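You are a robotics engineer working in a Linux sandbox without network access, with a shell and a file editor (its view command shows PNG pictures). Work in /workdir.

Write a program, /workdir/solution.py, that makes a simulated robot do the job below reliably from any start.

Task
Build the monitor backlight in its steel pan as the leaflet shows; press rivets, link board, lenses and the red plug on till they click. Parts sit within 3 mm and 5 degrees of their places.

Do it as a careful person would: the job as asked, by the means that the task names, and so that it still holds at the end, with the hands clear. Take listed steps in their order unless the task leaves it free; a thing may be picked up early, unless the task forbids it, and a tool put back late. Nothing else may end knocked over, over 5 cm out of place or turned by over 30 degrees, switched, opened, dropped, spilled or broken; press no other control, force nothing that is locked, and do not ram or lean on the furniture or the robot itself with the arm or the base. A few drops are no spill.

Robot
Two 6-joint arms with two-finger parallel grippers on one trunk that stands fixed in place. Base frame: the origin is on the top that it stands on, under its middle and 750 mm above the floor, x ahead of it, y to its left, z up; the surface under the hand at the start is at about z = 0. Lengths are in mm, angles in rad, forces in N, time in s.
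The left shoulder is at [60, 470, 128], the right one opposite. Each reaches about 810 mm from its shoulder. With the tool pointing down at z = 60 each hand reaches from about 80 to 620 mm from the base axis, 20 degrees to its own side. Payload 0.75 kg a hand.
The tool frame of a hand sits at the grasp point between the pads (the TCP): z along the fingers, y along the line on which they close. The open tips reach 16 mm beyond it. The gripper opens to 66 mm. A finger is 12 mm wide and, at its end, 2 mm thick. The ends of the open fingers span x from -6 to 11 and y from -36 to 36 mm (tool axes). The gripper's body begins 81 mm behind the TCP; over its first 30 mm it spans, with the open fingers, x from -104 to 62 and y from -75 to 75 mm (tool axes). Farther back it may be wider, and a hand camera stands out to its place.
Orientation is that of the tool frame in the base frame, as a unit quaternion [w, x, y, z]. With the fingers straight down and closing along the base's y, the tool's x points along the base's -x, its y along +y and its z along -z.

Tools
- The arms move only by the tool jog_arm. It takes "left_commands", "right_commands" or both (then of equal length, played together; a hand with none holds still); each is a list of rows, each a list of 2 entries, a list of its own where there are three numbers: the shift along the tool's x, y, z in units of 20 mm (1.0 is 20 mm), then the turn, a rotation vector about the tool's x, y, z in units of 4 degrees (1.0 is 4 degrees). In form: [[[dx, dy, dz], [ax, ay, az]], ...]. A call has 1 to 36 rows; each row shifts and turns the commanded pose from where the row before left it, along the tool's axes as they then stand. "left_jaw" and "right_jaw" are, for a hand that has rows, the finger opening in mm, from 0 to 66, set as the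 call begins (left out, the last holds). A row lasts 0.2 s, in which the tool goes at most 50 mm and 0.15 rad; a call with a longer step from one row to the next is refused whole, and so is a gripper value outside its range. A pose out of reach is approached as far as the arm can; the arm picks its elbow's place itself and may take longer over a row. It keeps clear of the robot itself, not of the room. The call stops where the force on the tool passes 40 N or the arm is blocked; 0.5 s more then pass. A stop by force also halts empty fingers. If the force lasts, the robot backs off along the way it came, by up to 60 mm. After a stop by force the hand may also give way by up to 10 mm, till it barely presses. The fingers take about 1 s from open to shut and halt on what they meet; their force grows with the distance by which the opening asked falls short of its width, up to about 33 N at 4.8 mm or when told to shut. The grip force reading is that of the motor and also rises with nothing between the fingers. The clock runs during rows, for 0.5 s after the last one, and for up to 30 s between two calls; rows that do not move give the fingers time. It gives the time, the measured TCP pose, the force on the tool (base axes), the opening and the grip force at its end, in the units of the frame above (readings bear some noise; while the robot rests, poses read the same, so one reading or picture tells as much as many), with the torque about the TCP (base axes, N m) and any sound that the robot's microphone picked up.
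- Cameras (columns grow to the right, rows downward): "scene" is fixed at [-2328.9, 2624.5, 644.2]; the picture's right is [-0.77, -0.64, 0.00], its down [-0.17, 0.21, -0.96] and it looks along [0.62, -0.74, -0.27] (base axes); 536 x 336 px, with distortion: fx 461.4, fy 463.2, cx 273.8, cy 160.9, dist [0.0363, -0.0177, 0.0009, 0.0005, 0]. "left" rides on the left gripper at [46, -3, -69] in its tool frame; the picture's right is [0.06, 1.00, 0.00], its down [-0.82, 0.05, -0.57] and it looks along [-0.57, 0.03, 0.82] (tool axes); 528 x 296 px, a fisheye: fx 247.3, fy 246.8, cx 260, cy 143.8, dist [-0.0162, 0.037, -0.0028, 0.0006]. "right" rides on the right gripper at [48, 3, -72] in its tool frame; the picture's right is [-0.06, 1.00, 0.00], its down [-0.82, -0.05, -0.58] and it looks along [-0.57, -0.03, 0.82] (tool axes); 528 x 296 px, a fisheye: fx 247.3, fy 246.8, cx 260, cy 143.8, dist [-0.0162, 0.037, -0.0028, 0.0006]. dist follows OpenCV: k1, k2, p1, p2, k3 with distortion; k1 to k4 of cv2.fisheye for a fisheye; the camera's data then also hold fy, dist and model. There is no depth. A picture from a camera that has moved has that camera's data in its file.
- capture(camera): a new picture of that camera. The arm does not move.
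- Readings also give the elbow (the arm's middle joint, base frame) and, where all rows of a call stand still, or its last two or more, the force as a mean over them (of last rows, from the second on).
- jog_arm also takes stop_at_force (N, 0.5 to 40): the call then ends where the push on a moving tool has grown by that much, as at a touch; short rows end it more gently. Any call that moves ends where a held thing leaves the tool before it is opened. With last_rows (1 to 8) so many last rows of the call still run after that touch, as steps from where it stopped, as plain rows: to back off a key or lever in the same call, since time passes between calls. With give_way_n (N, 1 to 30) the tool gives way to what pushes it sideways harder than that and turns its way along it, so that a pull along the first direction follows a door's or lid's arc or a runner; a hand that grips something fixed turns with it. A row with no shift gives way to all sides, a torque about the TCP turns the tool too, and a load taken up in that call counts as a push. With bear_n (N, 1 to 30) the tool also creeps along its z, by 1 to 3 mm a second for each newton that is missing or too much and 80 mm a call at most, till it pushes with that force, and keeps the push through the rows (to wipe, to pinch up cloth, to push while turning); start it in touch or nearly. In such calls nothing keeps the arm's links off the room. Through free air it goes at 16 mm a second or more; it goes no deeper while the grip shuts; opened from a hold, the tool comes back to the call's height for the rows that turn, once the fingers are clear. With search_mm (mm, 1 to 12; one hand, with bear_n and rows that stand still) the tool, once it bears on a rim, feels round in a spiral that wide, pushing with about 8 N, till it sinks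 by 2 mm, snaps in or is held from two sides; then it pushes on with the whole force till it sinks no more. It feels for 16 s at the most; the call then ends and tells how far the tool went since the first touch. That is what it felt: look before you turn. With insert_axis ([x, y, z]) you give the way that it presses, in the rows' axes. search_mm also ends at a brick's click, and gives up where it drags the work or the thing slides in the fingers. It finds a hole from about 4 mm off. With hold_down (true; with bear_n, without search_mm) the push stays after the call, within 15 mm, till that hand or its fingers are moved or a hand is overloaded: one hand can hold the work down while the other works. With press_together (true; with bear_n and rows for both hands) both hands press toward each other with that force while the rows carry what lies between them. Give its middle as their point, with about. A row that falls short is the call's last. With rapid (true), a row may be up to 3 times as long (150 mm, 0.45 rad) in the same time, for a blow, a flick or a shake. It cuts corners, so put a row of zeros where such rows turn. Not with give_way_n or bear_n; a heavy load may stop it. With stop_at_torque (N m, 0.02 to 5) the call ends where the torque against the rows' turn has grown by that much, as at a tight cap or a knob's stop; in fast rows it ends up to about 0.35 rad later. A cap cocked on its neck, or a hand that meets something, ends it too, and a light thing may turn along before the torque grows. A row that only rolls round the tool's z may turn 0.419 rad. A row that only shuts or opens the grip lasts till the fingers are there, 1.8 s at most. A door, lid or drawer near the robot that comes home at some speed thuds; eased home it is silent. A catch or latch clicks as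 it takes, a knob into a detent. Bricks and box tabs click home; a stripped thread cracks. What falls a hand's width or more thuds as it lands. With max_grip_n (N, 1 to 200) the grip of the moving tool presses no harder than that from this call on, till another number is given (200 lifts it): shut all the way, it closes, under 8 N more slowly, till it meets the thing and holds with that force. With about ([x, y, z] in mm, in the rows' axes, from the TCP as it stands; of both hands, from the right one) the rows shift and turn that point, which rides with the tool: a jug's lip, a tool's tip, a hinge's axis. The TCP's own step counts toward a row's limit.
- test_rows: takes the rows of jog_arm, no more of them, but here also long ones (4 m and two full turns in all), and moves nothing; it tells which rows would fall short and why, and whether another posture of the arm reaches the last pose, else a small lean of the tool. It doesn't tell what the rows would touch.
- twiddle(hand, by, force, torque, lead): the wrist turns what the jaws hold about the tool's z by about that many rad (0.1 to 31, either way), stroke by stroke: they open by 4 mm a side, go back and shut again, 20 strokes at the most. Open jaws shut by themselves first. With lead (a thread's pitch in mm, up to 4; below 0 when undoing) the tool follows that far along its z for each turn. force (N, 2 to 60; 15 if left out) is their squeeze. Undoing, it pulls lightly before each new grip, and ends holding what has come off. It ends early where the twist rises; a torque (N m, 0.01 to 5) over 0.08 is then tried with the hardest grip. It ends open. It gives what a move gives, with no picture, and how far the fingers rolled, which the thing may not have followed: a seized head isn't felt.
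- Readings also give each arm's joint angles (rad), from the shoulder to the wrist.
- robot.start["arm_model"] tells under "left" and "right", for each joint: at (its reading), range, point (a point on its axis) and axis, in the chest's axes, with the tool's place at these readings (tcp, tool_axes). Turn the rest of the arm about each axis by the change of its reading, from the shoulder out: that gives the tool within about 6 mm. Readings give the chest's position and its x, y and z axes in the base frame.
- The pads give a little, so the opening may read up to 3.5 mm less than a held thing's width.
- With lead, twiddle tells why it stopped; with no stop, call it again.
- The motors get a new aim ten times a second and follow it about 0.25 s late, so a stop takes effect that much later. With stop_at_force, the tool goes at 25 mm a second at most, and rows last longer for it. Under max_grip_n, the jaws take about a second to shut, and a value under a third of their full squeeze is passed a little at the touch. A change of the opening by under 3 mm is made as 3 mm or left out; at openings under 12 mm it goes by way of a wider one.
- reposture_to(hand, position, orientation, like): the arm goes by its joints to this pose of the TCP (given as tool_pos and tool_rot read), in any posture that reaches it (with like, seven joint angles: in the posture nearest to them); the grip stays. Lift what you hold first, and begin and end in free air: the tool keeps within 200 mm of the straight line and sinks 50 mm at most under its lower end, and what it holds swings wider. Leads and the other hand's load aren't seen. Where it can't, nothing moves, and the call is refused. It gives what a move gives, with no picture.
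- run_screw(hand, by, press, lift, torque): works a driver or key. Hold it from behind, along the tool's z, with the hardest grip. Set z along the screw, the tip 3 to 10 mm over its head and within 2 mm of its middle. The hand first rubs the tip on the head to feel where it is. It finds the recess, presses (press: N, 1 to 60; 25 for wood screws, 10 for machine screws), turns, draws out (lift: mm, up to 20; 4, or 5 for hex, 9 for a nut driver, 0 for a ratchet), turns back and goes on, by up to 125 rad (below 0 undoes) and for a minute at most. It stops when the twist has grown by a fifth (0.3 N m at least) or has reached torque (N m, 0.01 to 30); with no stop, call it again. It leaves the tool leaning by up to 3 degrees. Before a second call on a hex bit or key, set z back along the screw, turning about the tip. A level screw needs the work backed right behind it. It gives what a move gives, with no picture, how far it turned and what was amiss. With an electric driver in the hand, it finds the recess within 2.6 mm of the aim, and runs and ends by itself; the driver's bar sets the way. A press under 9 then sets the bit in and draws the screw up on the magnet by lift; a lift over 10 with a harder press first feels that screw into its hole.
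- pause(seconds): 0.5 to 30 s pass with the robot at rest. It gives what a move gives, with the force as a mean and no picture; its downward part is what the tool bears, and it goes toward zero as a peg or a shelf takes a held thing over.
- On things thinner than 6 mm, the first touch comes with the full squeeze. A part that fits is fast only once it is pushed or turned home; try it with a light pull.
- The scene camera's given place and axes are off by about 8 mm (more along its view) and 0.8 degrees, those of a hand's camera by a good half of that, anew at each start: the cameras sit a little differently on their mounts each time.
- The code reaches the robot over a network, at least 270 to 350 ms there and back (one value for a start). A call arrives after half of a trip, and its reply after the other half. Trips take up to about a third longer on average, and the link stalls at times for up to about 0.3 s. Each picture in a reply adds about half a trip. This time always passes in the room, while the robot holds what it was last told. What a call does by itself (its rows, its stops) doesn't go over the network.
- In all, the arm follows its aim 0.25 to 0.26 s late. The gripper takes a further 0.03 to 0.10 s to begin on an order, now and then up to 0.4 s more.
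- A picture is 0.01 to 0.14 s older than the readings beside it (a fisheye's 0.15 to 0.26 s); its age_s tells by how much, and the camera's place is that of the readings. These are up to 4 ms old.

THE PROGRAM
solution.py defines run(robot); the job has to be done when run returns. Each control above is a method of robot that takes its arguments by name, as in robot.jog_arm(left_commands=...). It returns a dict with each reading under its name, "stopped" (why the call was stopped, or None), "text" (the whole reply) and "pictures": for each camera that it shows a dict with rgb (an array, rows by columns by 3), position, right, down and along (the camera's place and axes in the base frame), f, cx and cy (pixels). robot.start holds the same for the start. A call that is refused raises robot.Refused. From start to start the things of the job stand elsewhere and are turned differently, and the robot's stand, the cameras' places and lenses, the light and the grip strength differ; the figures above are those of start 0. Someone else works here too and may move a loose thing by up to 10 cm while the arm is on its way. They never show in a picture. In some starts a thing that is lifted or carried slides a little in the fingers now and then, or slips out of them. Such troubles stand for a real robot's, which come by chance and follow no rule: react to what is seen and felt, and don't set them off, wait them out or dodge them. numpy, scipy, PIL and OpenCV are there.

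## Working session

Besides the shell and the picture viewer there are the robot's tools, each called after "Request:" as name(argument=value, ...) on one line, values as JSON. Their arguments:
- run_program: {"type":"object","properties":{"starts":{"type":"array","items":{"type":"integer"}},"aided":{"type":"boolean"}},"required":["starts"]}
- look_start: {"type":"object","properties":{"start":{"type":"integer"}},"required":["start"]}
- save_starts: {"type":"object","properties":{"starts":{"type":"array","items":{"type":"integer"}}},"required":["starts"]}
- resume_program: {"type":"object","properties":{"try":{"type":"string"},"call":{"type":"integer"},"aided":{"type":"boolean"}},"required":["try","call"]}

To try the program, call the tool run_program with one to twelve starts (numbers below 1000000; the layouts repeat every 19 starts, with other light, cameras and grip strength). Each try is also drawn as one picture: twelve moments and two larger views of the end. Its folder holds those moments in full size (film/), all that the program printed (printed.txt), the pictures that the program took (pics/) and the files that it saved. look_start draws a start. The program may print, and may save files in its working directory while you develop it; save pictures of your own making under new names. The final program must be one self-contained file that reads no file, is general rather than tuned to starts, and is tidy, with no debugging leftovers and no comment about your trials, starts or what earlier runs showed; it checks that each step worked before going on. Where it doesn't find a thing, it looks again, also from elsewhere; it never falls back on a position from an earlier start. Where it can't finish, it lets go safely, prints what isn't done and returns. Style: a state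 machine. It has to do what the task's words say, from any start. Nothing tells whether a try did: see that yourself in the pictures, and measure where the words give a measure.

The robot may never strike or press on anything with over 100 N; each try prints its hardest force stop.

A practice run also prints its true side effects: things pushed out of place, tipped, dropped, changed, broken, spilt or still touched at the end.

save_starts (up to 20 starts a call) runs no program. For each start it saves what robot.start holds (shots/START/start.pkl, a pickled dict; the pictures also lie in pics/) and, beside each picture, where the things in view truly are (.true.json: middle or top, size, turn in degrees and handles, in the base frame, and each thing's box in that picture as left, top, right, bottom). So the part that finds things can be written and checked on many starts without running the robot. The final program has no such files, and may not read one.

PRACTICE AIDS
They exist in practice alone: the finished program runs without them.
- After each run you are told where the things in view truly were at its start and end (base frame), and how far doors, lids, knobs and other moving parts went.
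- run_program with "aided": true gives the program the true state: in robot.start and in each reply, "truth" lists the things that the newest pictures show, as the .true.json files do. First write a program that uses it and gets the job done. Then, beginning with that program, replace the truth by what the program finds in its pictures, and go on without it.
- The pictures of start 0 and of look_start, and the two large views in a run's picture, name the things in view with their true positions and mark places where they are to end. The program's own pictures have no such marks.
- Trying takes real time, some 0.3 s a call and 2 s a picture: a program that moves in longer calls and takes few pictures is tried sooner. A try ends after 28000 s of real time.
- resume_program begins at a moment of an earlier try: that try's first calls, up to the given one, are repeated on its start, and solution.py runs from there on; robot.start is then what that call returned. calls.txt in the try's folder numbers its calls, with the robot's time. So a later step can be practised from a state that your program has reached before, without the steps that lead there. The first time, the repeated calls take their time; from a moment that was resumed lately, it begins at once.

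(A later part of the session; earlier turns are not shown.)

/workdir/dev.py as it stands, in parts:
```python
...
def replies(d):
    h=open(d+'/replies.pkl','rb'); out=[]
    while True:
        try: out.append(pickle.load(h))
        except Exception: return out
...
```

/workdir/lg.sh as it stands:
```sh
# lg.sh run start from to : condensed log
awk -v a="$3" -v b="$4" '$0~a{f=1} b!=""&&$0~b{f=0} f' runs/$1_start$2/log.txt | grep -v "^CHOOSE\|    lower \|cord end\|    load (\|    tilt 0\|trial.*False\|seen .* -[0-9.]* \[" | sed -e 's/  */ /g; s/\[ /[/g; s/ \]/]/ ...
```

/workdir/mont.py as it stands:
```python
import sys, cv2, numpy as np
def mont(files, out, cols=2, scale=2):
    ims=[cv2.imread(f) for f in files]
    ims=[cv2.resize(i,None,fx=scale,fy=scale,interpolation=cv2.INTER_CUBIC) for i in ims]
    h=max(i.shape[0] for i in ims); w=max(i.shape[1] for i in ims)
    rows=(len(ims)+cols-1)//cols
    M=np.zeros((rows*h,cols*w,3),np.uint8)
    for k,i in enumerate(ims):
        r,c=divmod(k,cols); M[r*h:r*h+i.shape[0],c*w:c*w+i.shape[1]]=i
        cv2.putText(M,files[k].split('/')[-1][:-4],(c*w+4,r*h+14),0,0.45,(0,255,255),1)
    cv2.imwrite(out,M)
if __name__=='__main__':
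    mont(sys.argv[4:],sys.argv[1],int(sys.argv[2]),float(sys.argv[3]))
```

View /workdir/v/a.png

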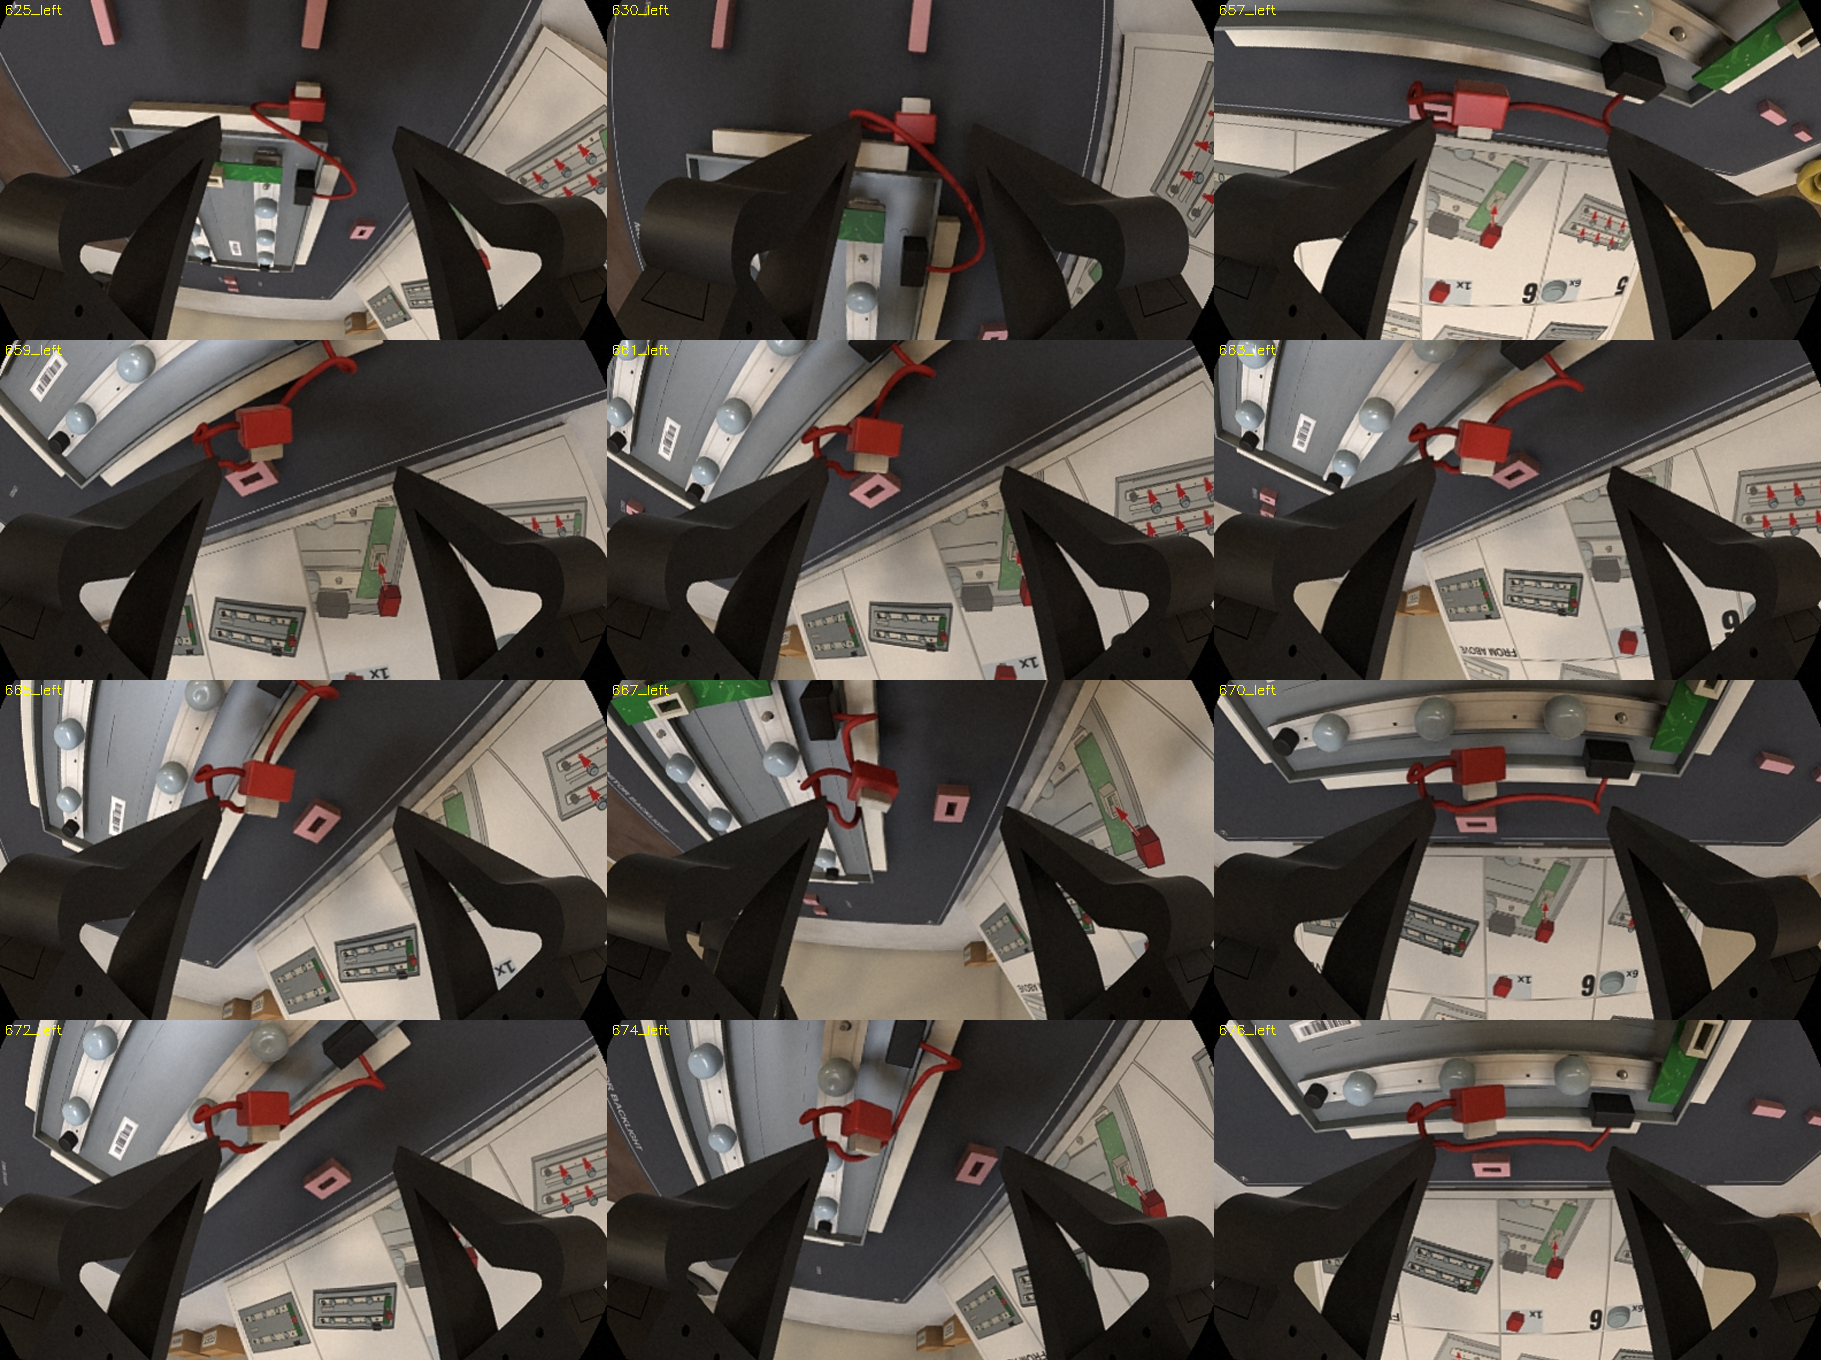

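```bash
cd /workdir; for s in 108 109 110 111 112 113 119 122 123 124 126; do echo "== $s layout $((s%19)) $(tail -1 runs/032_start$s/printed.txt | grep -o 'P:.*' | cut -c1-100)"; grep -A12 "^GRASP plug" runs/032_start$s/log.txt | grep "plan\|grip" | sed -e 's/  */ /g; s/\[ /[/g' | tr '\n' '|' | cut -c1-420; echo; done
```

```text
== 108 layout 13 P:igafucA. | 12/12 cpu 106 real 1799 
 plan left True 5.41 [-50, 40] 26.8 [0.29 92.38 34.83]| grip 16.8 17.8|

== 109 layout 14 P:igLi B:igafuci B:igafuci R:igafuc R:igLigaf-ucPc K:igafucPc L:igafuc L:igafucPc L:igafuc L:igafuc 
 plan left False 7.83 [0, 0] 30.8 [117.95 40. 12.5 ]| grip 17.0 17.8| plan right True 6.08 [30, -60] 30.8 [1.59 91.42 35.22]| grip 16.6 17.8|

== 110 layout 15 P:igaf--ucA. | 12/12 cpu 121 real 2047 
 plan right True 4.16 [26, -60] 30.8 [-0.13 92.24 34.93]| grip 16.8 17.8|

== 111 layout 16 P:igafucA. | 12/12 cpu 107 real 1917 
 plan right True 2.95 [-50, 40] 30.8 [0.82 91.98 35.42]| grip 17.0 17.8|

== 112 layout 17 P:igLi B:igafuci B:igafuci R:igaf--------aLi B:igaf-ucigafuci R:igafuc R:igafuc K:igafuc L:igafuc L:
 plan left False 8.24 [0, 0] 32.5 [81.47 150.55 12.5 ]| grip 18.2 19.5| plan left True 4.88 [-42, 40] 30.8 [-0.18 92.51 34.94]| grip 16.7 17.8| plan left True 2.5 [0, -40] 23.8 [-3.03 93.39 34.98]| grip 0.0 17.8| plan left True 5.45 [19, -60] 23.8 [-3.03 93.39 34.98]| grip 11.2 17.8| plan left False 11.36 [9, -20] 32.5 [80. 145.05 12.5 ]| grip 18.2 19.5| plan left True 5.17 [-36, 50] 30.8 [-3.03 93.39 34.98]| grip 16

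== 113 layout 18 P:igLigafucA. | 12/12 stopped in row 32 (right han@224 cpu 127 real 2153 
 plan left False 7.97 [1, 0] 30.8 [110. 107.05 12.5 ]| grip 16.9 17.8| plan left True 4.08 [43, -30] 30.8 [-0.29 91.73 34.99]| grip 16.9 17.8|

== 119 layout 5 P:igafucigaf---ucA. | 12/12 stopped in row 6 (left hand)@99 cpu 128 real 2144 
 plan right True 4.57 [40, -50] 30.8 [-0.1 92.31 35.04]| grip 16.8 17.8| plan left True 0.85 [13, 0] 30.8 [-0.34 92.23 34.9 ]| grip 17.6 17.8|

== 122 layout 8 P:igaf--uciS P:igafucA. | 12/12 cpu 127 real 2038 
 plan left True 3.27 [-50, 40] 30.8 [0.06 91.43 35.23]| grip 16.8 17.8| plan left True 5.53 [-53, 50] 30.8 [-0.06 91.36 35.09]| grip 17.0 17.8|

== 123 layout 9 P:igaf-ucA. | 12/12 cpu 110 real 1932 
 plan left True 7.18 [-50, 40] 26.8 [-0.48 92.37 34.93]| grip 16.8 17.8|

== 124 layout 10 P:igaf---ucA. | 12/12 cpu 116 real 2287 
 plan left True 4.02 [-49, 40] 30.8 [-0.15 91.44 35.12]| grip 16.8 17.8|

== 126 layout 12 P:igLigigigigLigaf-uciS P:igaf--------af--------af--------af--------aLigaf--------af--------af------
 plan left False 10.99 [11, 10] 30.8 [110. 107.05 12.5 ]| grip 16.8 17.8| plan left True 6.82 [-37, 40] 30.8 [-0.04 91.6 34.89]| grip 0.0 17.8| plan left True 10.06 [-10, 40] 30.8 [-0.04 91.6 34.89]| grip 0.0 17.8| plan left True 10.52 [-29, 50] 30.8 [-0.04 91.6 34.89]| plan left False 11.53 [-17, 0] 32.5 [117.95 40. 12.5 ]| grip 18.5 19.5| plan left True 7.53 [8, -40] 30.8 [-0.04 91.6 34.89]| grip 16.8 17.8| plan le
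```

```bash
cd /workdir; cat src/i_find.py
```

```text
from h_plan import *
# ---------------------------------------------------------------- finding parts in pictures

TO_HUE = np.array([[0.33, 0.42, 0.25], [-1.0, 1.0, 0.0], [-0.5, -0.5, 1.0]])     # brightness, green, blue
LOOKS = {   # paint, how far its brightness and its hue may stray, and the length and width that it covers
    BAR: ("white", 0.2, 0.05, 196, 14), RIVET: ("black", 0.25, 0.06, 9, 9), LINK: ("green", 0.45, 0.2, 86, 10),
    LENS: ("lens", 0.25, 0.04, 13, 13), PLUG: ("red", 0.45, 0.25, 11, 11),
}
HOLDERS = {RIVET: [pose((*spot, HOLDER_TOP)) for spot in RIVET_HOLDERS],
           PLUG: [pose((*PLUG_HOLDER, HOLDER_TOP), about(2, np.pi / 2))]}
NEARBY = 24.0           # how far from its last known place a close look finds a part


def hues(rgb):
    return np.log(np.maximum(rgb, 0) + 12) @ TO_HUE.T


def stencil(length, width, turn, step):
    """Weights that average over an oblong, or over a disc if it is as wide as long."""
    x = np.arange(-int(length / 2 / step) - 1, int(length / 2 / step) + 2) * step
    along, across = x[:, None] * np.cos(turn) + x * np.sin(turn), x * np.cos(turn) - x[:, None] * np.sin(turn)
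    inside = (length / 2 - np.hypot(along, across) if length == width
              else np.minimum(length / 2 - np.abs(along), width / 2 - np.abs(across)))
    weights = np.clip(inside / step + 0.5, 0, 1)
    return weights / weights.sum()


class Traces:
    """How much each spot of the table looks like each kind of part, rather than like what is known to be there."""
    STEP = 2.0

    def __init__(self, pictures, things, floor):
        self.pictures, self.things, self.ground = pictures, things, Ground(things)
        xs, ys = np.arange(-250, 251, self.STEP), np.arange(-530, 361, self.STEP)
        self.points = np.stack(np.broadcast_arrays(xs[:, None], ys, 0.0), -1)
        self.open = (floor.height(self.points) < 25) & (self.ground.height(self.points, 4) < 24.5)
        self.points[..., 2] = np.minimum(self.ground.height(self.points), 10.5) + 5
        self.weight = np.zeros(self.open.shape, np.float32)
        self.votes = {kind: np.zeros_like(self.weight) for kind in LOOKS}
        for picture in pictures:
            self.add(picture, things)

    def add(self, picture, things):
        to, pixels = self.points - picture.frame[:3, 3], picture.project(self.points)
        distance = np.linalg.norm(to, axis=-1)
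        steepness = -to[..., 2] / distance
        seen = picture.inside(pixels, 4) & (steepness > 0.55) & (distance < 380) & self.open
        paint, normal = np.zeros(seen.shape, np.uint8), np.zeros(to.shape) + EZ
        _, _, paint[seen], normal[seen] = cast(picture.frame[:3, 3], unit(to[seen]), things + picture.riders())
        up = normal[..., 2]
        seen &= cv2.dilate(np.uint8(paint == PAINT_NAMES.index("finger")), np.ones((5, 5))) == 0
        seen &= (paint != PAINT_NAMES.index("steel")) | (up > 0.5)          # the pan's walls are mirrors
        if not seen.any():
            return
        colour = hues(picture.sample(pixels, picture.rgb))
        known = hues(PAINT_RGB[paint] * (0.6 + 0.4 * np.clip(up, 0, 1))[..., None])
        light = np.median((colour - known)[seen], 0)
        for number in np.unique(paint[seen]):
            mine = seen & (paint == number)
            if mine.sum() > 1500:
                known[mine] += np.median((colour - known)[mine], 0) - light
        uneven = np.where(seen[..., None], colour - known - light, np.indices(seen.shape).sum(0)[..., None] % 2 * 2 - 1)
        colour -= light + (cv2.medianBlur(np.uint8(np.clip(uneven * 150 + 128.5, 0, 255)), 25) - 128.0) / 150
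        low, high = (f(known, np.ones((3, 3))) for f in (cv2.erode, cv2.dilate))
        strange = np.sum(((colour - np.clip(colour, low, high)) / (0.15, 0.03, 0.04)) ** 2, -1)
        weight = seen * steepness ** 2 * (200 / np.maximum(distance, 150)) ** 2
        self.weight += weight
        for kind, (name, shade, tinge, _, _) in LOOKS.items():
            unlike = np.sum(((colour - hues(np.array(PAINTS[name][:3]))) / (shade, tinge, 1.5 * tinge)) ** 2, -1)
            self.votes[kind] += weight * np.clip((np.minimum(strange, 14) - unlike) / 6, 0, 1)

    def peaks(self, kind, most, around):
        """The likeliest places of this kind of part, as (score, middle, heading of its length)."""
        length, width = LOOKS[kind][3:]
        turns = np.arange(36) * np.pi / 36 if length > width else [0.0]
        share = self.votes[kind] / (self.weight + 0.1)
        scores = np.array([cv2.filter2D(share, -1, stencil(length, width, turn, self.STEP)) for turn in turns])
        if kind is RIVET:                       # unlike a shadow, it has nothing as dark around it
            wide, narrow = (cv2.filter2D(share, -1, stencil(size, size, 0, self.STEP)) for size in (34, 20))
            scores -= 3.06 * wide - 1.06 * narrow
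        best, found = scores.max(0), []
        if around is not None:
            best = best * (np.linalg.norm((self.points - around)[..., :2], axis=-1) < NEARBY)
        for _ in range(most):
            cell = np.unravel_index(best.argmax(), best.shape)
            turn, to = turns[scores[(slice(None), *cell)].argmax()], self.points - self.points[cell]
            top = (best > 0.93 * best[cell]) & (np.linalg.norm(to, axis=-1) < 6)
            found.append((best[cell], self.points[top].mean(0) if top.any() else self.points[cell], turn))
            along, across, _ = np.moveaxis(np.abs(to @ about(2, turn)), -1, 0)
            best = np.where((along < length + 2) & (across < width + 2 + 0.1 * length), 0, best)
        return found

    def sightings(self, kind, most, sockets, last=None):
        """Poses that such a part may have, as (merit, pose).

        It may lie loose or stand in one of the sockets. With its last known pose, only what is near that counts.
        """
        around = None if last is None else apply(last, kind.middle)
        leads = [(middle, heading, []) for score, middle, heading in self.peaks(kind, most, around) if score > 0.25]
        expected = [place for place in sockets if last is None or norm(apply(place, kind.middle) - around) < NEARBY]
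        for place in expected + ([] if last is None else [last]):
            middle = apply(place, kind.core)
            near = [known for spot, _, known in leads if norm((spot - middle)[:2]) < 7]
            if near:
                near[0].append(place)
            else:
                leads.append((middle, np.arctan2(*place[1::-1, int(kind is BAR)]), [place]))
        found = []
        for middle, heading, known in leads:
            views = best_views(self.pictures, middle, 3)
            for end in middle + np.outer((-90, 90), about(2, heading)[:, 0]) if kind is BAR else ():
                views += [view for view in best_views(self.pictures, end, 1) if view not in views]
            if views:
                merit, place = Locator(kind, views, self.things, self.ground, expected).best(middle, heading, known)
                found.append((merit, cord_end(place, views) if kind is PLUG else place))
                note("seen", kind.name, apply(place, kind.middle), merit, place[:3, 2])
        return found


class Locator:
    """Finds how a part lies, on the ground or in one of the sockets."""

    def __init__(self, kind, views, things, ground, sockets):
        self.kind, self.views, self.things, self.ground, self.sockets = kind, views, things, ground, sockets
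        self.patches = []

    def best(self, middle, heading, known):
        """The merit and pose of the best fit near a point; known poses are tried as well."""
        kind, tried = self.kind, []
        for fine, count, steps in ((False, 5, (2.0, 1.0)), (True, 8, (1.4,)), (True, 8, (0.8,))):
            self.patches = [Patch(view, middle, kind.reach + 7, self.things, fine) for view in self.views]
            guesses = known + [place for _, place in tried] + guesses_for(kind, middle, heading, self.ground)
            tried = distinct(kind, [self.rated(guess) for guess in guesses], count)
            if not fine and tried[0][0] < 0.2 and kind is not BAR:      # a bar is hardly lighter than the pan
                return tried[0]
            tried = distinct(kind, [self.climb(gain, place, steps) for gain, place in tried], 5)
            middle = apply(tried[0][1], kind.core)
        over = pose(kind.core, about(0, np.pi)) @ pose(-kind.core)
        tried += [self.rated(self.rested(place @ over)) for _, place in tried[:2] if kind is not BAR]
        return max((self.judged(self.climb(gain, place, (0.5,))[1]) for gain, place in tried), key=merit_of)

    def socketed(self, place):
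        return place[2, 2] > 0.75 and any(norm(place[:3, 3] - s[:3, 3]) < 2 + self.kind.engaged for s in self.sockets)

    def rested(self, place):
        return place if self.socketed(place) else grounded(self.kind, place, self.ground)

    def rated(self, place):
        return np.mean([patch.gain(self.kind.solids, place) for patch in self.patches]), place

    def climb(self, gain, place, steps):
        """Shifts and turns the part step by step for as long as that explains the pictures better."""
        kind = self.kind
        for step in steps:
            for axis in (0, 1, 2, 3, 4, 5)[:5 + bool(kind.turns)]:
                for way in (step, -step) if axis != 2 or self.socketed(place) else ():
                    before = gain
                    for _ in range(3):
                        turn = pose(kind.core, about(axis % 3, 1.3 * way / kind.reach)) @ pose(-kind.core)
                        tried = self.rated(self.rested(place @ turn if axis > 2 else shifted(place, way * np.eye(3)[axis])))
                        if tried[0] <= gain:
                            break
                        gain, place = tried
                    if gain > before:
                        break
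        return gain, place

    def judged(self, place):
        """The merit of a pose after fitting its edges, and that pose."""
        kind = self.kind
        if kind.reach > 20:
            place, _ = refine(kind, place, self.views, self.things, (3, 3, 1, 0.1, 0.1, 0.25), ((2, 5), (1, 3)), 120)
        place, fit = refine(kind, place, self.views, self.things)
        points, amiss = apply(place, kind.points), 0.0
        if not self.socketed(place):
            hovers, sunk = self.ground.gap(points, 2), -self.ground.gap(points, -2)
            topples = apply(grounded(kind, place, self.ground) - dropped(kind, place, self.ground), kind.middle)[2]
            amiss = 0.2 * np.clip(max(hovers, sunk) - 1, 0, 3) + 0.06 * np.clip(topples - 0.3, 0, 2) * (kind is not PLUG)
        return 0.6 * fit.support + self.rated(place)[0] - amiss, place


def alike(kind, place, other):
    """Whether a part looks much the same in two poses."""
    between = place[:3, :3].T @ other[:3, :3]
    heading = between[0, 0] if kind is BAR else abs(between[0, 0]) if kind.turns else 1
    return min(heading, between[2, 2]) > 0.97 and norm((place - other)[:3, 3]) < 2.5


def distinct(kind, rated, count):
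    """The best of these rated poses, leaving out those that are much like a better one."""
    kept = []
    for merit, place in sorted(rated, key=merit_of, reverse=True):
        if len(kept) < count and not any(alike(kind, place, other) for _, other in kept):
            kept.append((merit, place))
    return kept


def grounded(kind, place, ground):
    return shifted(place, -ground.gap(apply(place, kind.points), 0) * EZ)


def dropped(kind, place, ground):
    """The pose lowered onto the ground, and tipped as far as that lets it sink."""
    middle = apply(place, kind.middle)
    tips = np.array([0, 1, 2, 3.5, 5, 7, 10, 14, 18, 23, 28, 32, 36, 40, 44]) * DEG
    ways = about(2, np.arange(8) * np.pi / 4)[:, None]
    turns = (ways @ about(0, tips) @ np.swapaxes(ways, -1, -2)).reshape(-1, 3, 3)
    places = pose(middle, turns) @ pose(-middle) @ place
    gaps = ground.gap(spread_out(places, kind.points), 0)
    best = np.argmax(gaps - 1.5 * np.tile(tips, 8))
    return shifted(places[best], -gaps[best] * EZ)


def guesses_for(kind, middle, heading, ground):
    """The ways in which a part may lie with its bulk about here. A long part needs the heading of its length."""
    if kind.reach < 20:
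        turns = [about(2, heading) @ about(0, tilt * DEG) @ about(2, roll)
                 for tilt, count in ((0, 1), (30, 6), (60, 10), (90, 12), (120, 10), (150, 6), (180, 1))
                 for heading in np.arange(count) * 2 * np.pi / count
                 for roll in np.arange(6 if kind.turns else 1) * np.pi / 6]
        return [grounded(kind, pose(middle, turn) @ pose(-kind.core), ground) for turn in turns]
    along = np.array([np.cos(heading), np.sin(heading), 0])
    return [dropped(kind, pose(middle + slide * along, about(2, heading + turn - (kind is BAR) * np.pi / 2)) @ rest, ground)
            for rest in kind.rests for turn in (0, np.pi) for slide in ((-8, 0, 8) if kind is BAR else (0,))]


def refine(kind, place, pictures, others, sigma=(1.5, 1.5, 0.7, 0.05, 0.05, 0.1), stages=((1, 3), (1, 2)), most=300):
    """The pose near this one that fits the pictures best, and that fit."""
    fit = Fit(pictures, [(kind.solids, place)], others, pose(apply(place, kind.middle)), sigma, stages, 2.5, most)
    return fit.motion @ place, fit


def confirm(kind, place, pictures, others, sigma):
    """The merit of a part that is expected about here, and its pose."""
    pictures = shown(kind, pictures)
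    place, fit = refine(kind, place, pictures, others, sigma)
    gains = [Patch(p, apply(place, kind.core), kind.reach + 7, others, True).gain(kind.solids, place) for p in pictures]
    note("confirm", fit.support, fit.count, np.mean(gains), fit.twist[:3])
    return 0.6 * fit.support + np.mean(gains), place


def shown(kind, pictures):
    """The pictures as they show this kind of part best."""
    return pictures if kind is PLUG else [picture.without_cord() for picture in pictures]


def best_views(pictures, point, count):
    """The pictures that show a point best."""
    rated = []
    for picture in pictures:
        around, eye = point + 9 * np.r_[np.eye(3)[:2], -np.eye(3)[:2]], picture.frame[:3, 3]
        if picture.inside(picture.project(around), 6).all() and not cast(eye, unit(around - eye), picture.riders())[0].any():
            rated.append(((eye - point)[2] ** 0.5 / norm(eye - point) ** 1.5, len(rated), picture))
    return [picture for _, _, picture in sorted(rated, reverse=True)[:count]]


def reddish(picture, points):
    """Whether the picture shows the cord's red at these points, which come in rows and columns."""
    pixels = picture.project(points)
    return is_red(picture.sample(pixels, picture.rgb)) & picture.inside(pixels)


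def cord_end(place, pictures):
    """The plug's pose, turned so that its x points to the end from which the cord leaves."""
    ends, shares = (place, place @ turned(2, np.pi)), []
    for end in ends:
        points = apply(end, [(x, y, 6.35) for x in (10.5, 12, 13.5, 15) for y in (-0.8, 0.8)])
        red = [0.5]
        for picture in pictures:
            eye = picture.frame[:3, 3]
            clear = cast(eye, unit(points - eye), [(PLUG.solids, place)] + picture.riders())[0] == 0
            red += list(reddish(picture, points[None])[0, clear])
        shares.append(np.mean(red))
    note("cord end", shares)
    return ends[np.argmax(shares)]


def cord_near(part, pictures):
    """The ground that the cord makes around a part: all that is red in every picture, and not the part's own."""
    xs, ys = (np.arange(-40, 41) + round(part.middle[k]) for k in (0, 1))
    cord = Ground()
    for z in np.arange(2.0, 36, 2):
        points = np.stack(np.broadcast_arrays(xs[:, None], ys, z), -1)
        red = np.all([reddish(picture, points) for picture in pictures], 0)
        for solid in part.kind.solids if part.kind is PLUG else ():
            red &= solid.distance(apply(inv(part.place), points)) > 4
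        cells = np.clip(points[red, :2].astype(int) - cord.CORNER, 0, cord.SIZE - 1)
        cord.heights[cells[:, 0], cells[:, 1]] = z
    return cord
```

```bash
cd /workdir; W=330 bash lg.sh 032 126 "^INSPECT plug" "" | grep -v "^INSPECT" | head -24;  W=200 bash lg.sh 032 126 "^INSPECT plug" "" | grep "^INSPECT" | head -8 | sed 's/| seen.*| belief/belief/'
```

```text
GRASP plug n=506 | plan left False 10.99 [11, 10] 30.8 [110. 107.05 12.5] | confirm 0.92 104 1.73 [0.13 -0.02 -0.03] | at [0.39 -1.04 1.8] | at [-0.74 0.29 0.4] | grip 16.8 17.8
LAY plug n=530 | laid [0.1 0.05 0.51]
GRASP plug n=551 | plan left True 6.82 [-37, 40] 30.8 [-0.04 91.6 34.89] | confirm 0.21 97 0.19 [-0.37 -0.06 0.03] | at [-0.99 0.97 0.49] | grip 0.0 17.8
GRASP plug n=572 | plan left True 10.06 [-10, 40] 30.8 [-0.04 91.6 34.89] | confirm 0.73 113 1.07 [0.21 -0.01 0.15] | at [-0.21 0.66 -0.24] | grip 0.0 17.8
GRASP plug n=590 | plan left True 10.52 [-29, 50] 30.8 [-0.04 91.6 34.89] | confirm 0.23 126 0.01 [-0.27 0.03 0.02]
GRASP plug n=602 | plan left False 11.53 [-17, 0] 32.5 [117.95 40. 12.5] | confirm 0.73 125 1.79 [0.06 -0.01 0.04] | at [-0.98 -0.32 0.16] | grip 18.5 19.5
LAY plug n=613 | laid [0.88 -0.24 1.04]
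GRASP plug n=638 | plan left True 7.53 [8, -40] 30.8 [-0.04 91.6 34.89] | confirm 0.76 105 1.42 [-0.21 -0.49 0.16] | at [-0.41 -0.45 1.02] | grip 16.8 17.8
ALIGN plug n=648 | held 0 0.63 [-1.21 0.64 0.65 -0.24 5.83 0.03] | pan 0.16 500 [-0.03 0.11] [-0.42 -0.31] | bearer 0.16 477 [-0.02 -0.22 -0.01] off [0. 0. -0.] | belief [8.9 93.2 62.] tilt 7 truth [0.1 0.8 -1.] 10
FIT plug n=654 | tap [0. 0.] [15.05 3.23 18.64] [15.77 3.03 14.6] | tap [0. 0.] [14.21 6.1 19.13] [15.92 4.78 12.99]
PUSH plug n=681 | push 16 [20.14 -0.36 4.54] | push 23 [21.56 -2.91 2.34] | push 30 [22.19 -8.66 -4.48]
CHECK plug n=687 | confirm 0.4 35 -0.12 [-0.53 -0.65 -1.02] | belief [-0.1 91.7 37.9] tilt 0 truth [24.1 -7.7 21.1] 21
SURVEY n=694 | seen plug [17.14 135.52 18.31] 0.2 [-0.43 -0.25 0.87] | seen plug [16.04 133.02 25.03] 1.3 [-0.03 0.88 0.47] | parts plug(16,133)
GRASP plug n=720 | plan left True 7.2 [0, -30] 30.8 [-0.07 91.71 34.9] | confirm 0.74 129 0.9 [-0.45 -0.58 -0.13] | at [-0.29 -0.78 0.51] | grip 16.8 17.8
ALIGN plug n=731 | held 0 0.58 [0.52 0.32 -0.01 -0.42 2.49 1.65] | pan 0.25 500 [0.18 0.15] [-0.34 -0.16] | bearer 0.21 444 [0.39 0.08 0.] off [0. 0. -0.] | belief [3.5 93. 54.5] tilt 3 truth [-0.5 0. 0.5] 6
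FIT plug n=736 | tap [0. 0.] [0.73 0.77 10.26] [0.66 0.76 10.27] | tap [0. -0.6] [-1.56 -0.99 10.25] [-1.68 -1.08 10.15] | tap [0. -0.6] [-0.64 -0.48 10.54] [-0.7 -0.61 10.47] | tap [0.4 -1.2] [-1. -0.63 10.86] [-1.06 -0.83 10.36] | tap [0.4 -1.2] [-0.03 -1.02 11.86] [0.03 -1.48 10.26] | tap [-0.2 1.4] [-0.31 2.15 11.55] [-0.29 
ALIGN plug n=818 | held 0 0.61 [0.04 -0.3 -0.37 0.44 -0.04 -0.6] | pan 0.29 500 [-0.57 -0.02] [-0.99 -0.18] | bearer 0.19 450 [-0.22 0.23 0.01] off [0. 0. -0.] | belief [1.3 91.9 54.1] tilt 1 truth [-0.3 0.1 -0.1] 9
FIT plug n=823 | tap [0. 0.] [0.17 -0.01 10.61] [-0.05 -0.01 10.41] | tap [0. 1.6] [0.51 1.9 12.81] [0.47 1.91 10.71] | tap [0. -1.6] [-0.63 -1.15 12.8] [-0.53 -1.73 10.41] | tap [-0.6 1.] [-0.97 1.23 13.19] [-1.46 1.06 10.43] | tap [0.6 -1.4] [0.76 -1.24 14.51] [2.04 -1.55 10.11] | tap [0.2 -2.6] [0.24 -2.07 14.4] [1.12 -2.28 1
ALIGN plug n=876 | held 0 0.85 [0.41 -0.16 0.19 0.11 -11.59 0.05] | pan 0.25 500 [-0.09 0.28] [-1.03 0.1] | bearer 0.28 453 [0.09 0.73 0.02] off [0. 0. -0.] | belief [0.3 92.2 51.5] tilt 11 truth [-1.3 -0.2 0.5] 11
FIT plug n=881 | tap [0. 0.] [-0.03 0.98 10.31] [-0.09 0.98 10.01] | tap [0. -1.] [-0.36 -0.69 12.21] [0.25 -1.12 10.62] | tap [0. -2.4] [-0.46 -2.84 12.72] [0.69 -3.52 10.43] | tap [0. 2.4] [-0.57 2.29 12.81] [-0.51 1.55 9.71] | tap [0.8 0.] [0.18 -0.44 12.21] [-0.1 -0.87 10.41] | tap [0.6 2.6] [0.54 2.02 13.61] [0.01 2.28 9.81
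ALIGN plug n=936 | held 0 0.88 [0.32 0.04 -0.09 -0.4 -3.24 -0.14] | pan 0.26 500 [-0.63 0.59] [-1.62 0.69] | bearer 0.29 425 [-0.31 0.21 0.] off [0. 0. -0.] | belief [-1.6 92.5 54.4] tilt 3 truth [-0.4 -0.5 0.6] 1
FIT plug n=941 | tap [0. 0.] [0.51 -0.12 9.98] [0.47 -0.1 9.89] | tap [-0.2 1.6] [0.14 1.71 11.28] [-0.13 1.45 9.88] | tap [0. -1.8] [0.49 -1.69 12.68] [0.05 -1.37 9.98] | tap [-1. 0.] [-1.5 -0.62 12.99] [-1.88 -0.6 9.88] | tap [-0.2 -3.] [0.32 -3.24 12.98] [0.51 -3.7 10.39] | tap [0. 3.2] [0.32 2.83 13.18] [0.18 2.15 9.79] | ta
ALIGN plug n=986 | belief [-1.6 92.5 54.4] tilt 3 truth [-1.4 -2.5 -5.4] 4
INSPECT plug n=500 belief [139.4 -13.7 13.3] tilt 89 truth [-0.4 -0.3 -0.3] 90
INSPECT plug n=545 belief [115.3 106.8 16.4] tilt 78 truth [-0.3 0.2 -0.4] 77
INSPECT plug n=566 belief [108.4 101.6 17.9] tilt 57 truth [-0.4 0.4 0.1] 58
INSPECT plug n=584 belief [102.2 96.1 16.3] tilt 80 truth [-0.2 -0.1 -0.3] 79
INSPECT plug n=596 belief [101.4 96.2 16.3] tilt 81 truth [-0.4 -0.2 -0.3] 80
INSPECT plug n=632 belief [120.5 45.4 16.9] tilt 52 truth [-0.5 0.6 0.1] 51
INSPECT plug n=688 | belief [-0.1 91.7 37.9] tilt 0 truth [18.1 42.3 -19.9] 38
INSPECT plug n=714 belief [18.9 133.9 17.8] tilt 40 truth [-0.9 0.1 0.2] 38
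```

```bash
cd /workdir/runs/032_start126/pics; ls | grep png | sort -n | awk -F_ '$1+0>520 && $1+0<780' | tr '\n' ' '; python3 - <<'E'
import sys; sys.path.insert(0,'/workdir')
from dev import *
R=replies('/workdir/runs/032_start126')
print([e[0] for e in R if e[1]=='capture' and 495<e[0]<740])
E
```

```text
525_right.png 538_right.png 548_right.png 550_right.png 552_right.png 560_left.png 595_left.png 597_left.png 599_left.png 604_left.png 617_left.png 619_left.png 621_left.png 626_left.png 635_left.png 637_left.png 639_left.png 646_left.png 648_left.png 650_left.png 652_left.png 658_left.png 685_left.png 687_left.png 689_left.png 694_left.png 706_left.png 740_left.png 742_left.png 745_left.png 747_left.png 751_right.png 753_right.png 755_right.png 757_right.png 761_left.png 763_left.png 765_left.png 767_left.png 769_left.png 771_left.png 773_left.png [502, 504, 506, 513, 547, 549, 551, 556, 568, 570, 572, 577, 586, 588, 590, 596, 598, 600, 602, 608, 634, 636, 638, 643, 654, 688, 690, 692, 694, 698, 700, 702, 704, 708, 710, 712, 714, 716, 718, 720, 726, 736]
```

```bash
cd /workdir/runs/032_start126/pics; python3 /workdir/mont.py /workdir/v/a.png 3 1.15 560_left.png 595_left.png 604_left.png 626_left.png 646_left.png 652_left.png 658_left.png 685_left.png 687_left.png 694_left.png 706_left.png 740_left.png
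```

```text
(no output)
```

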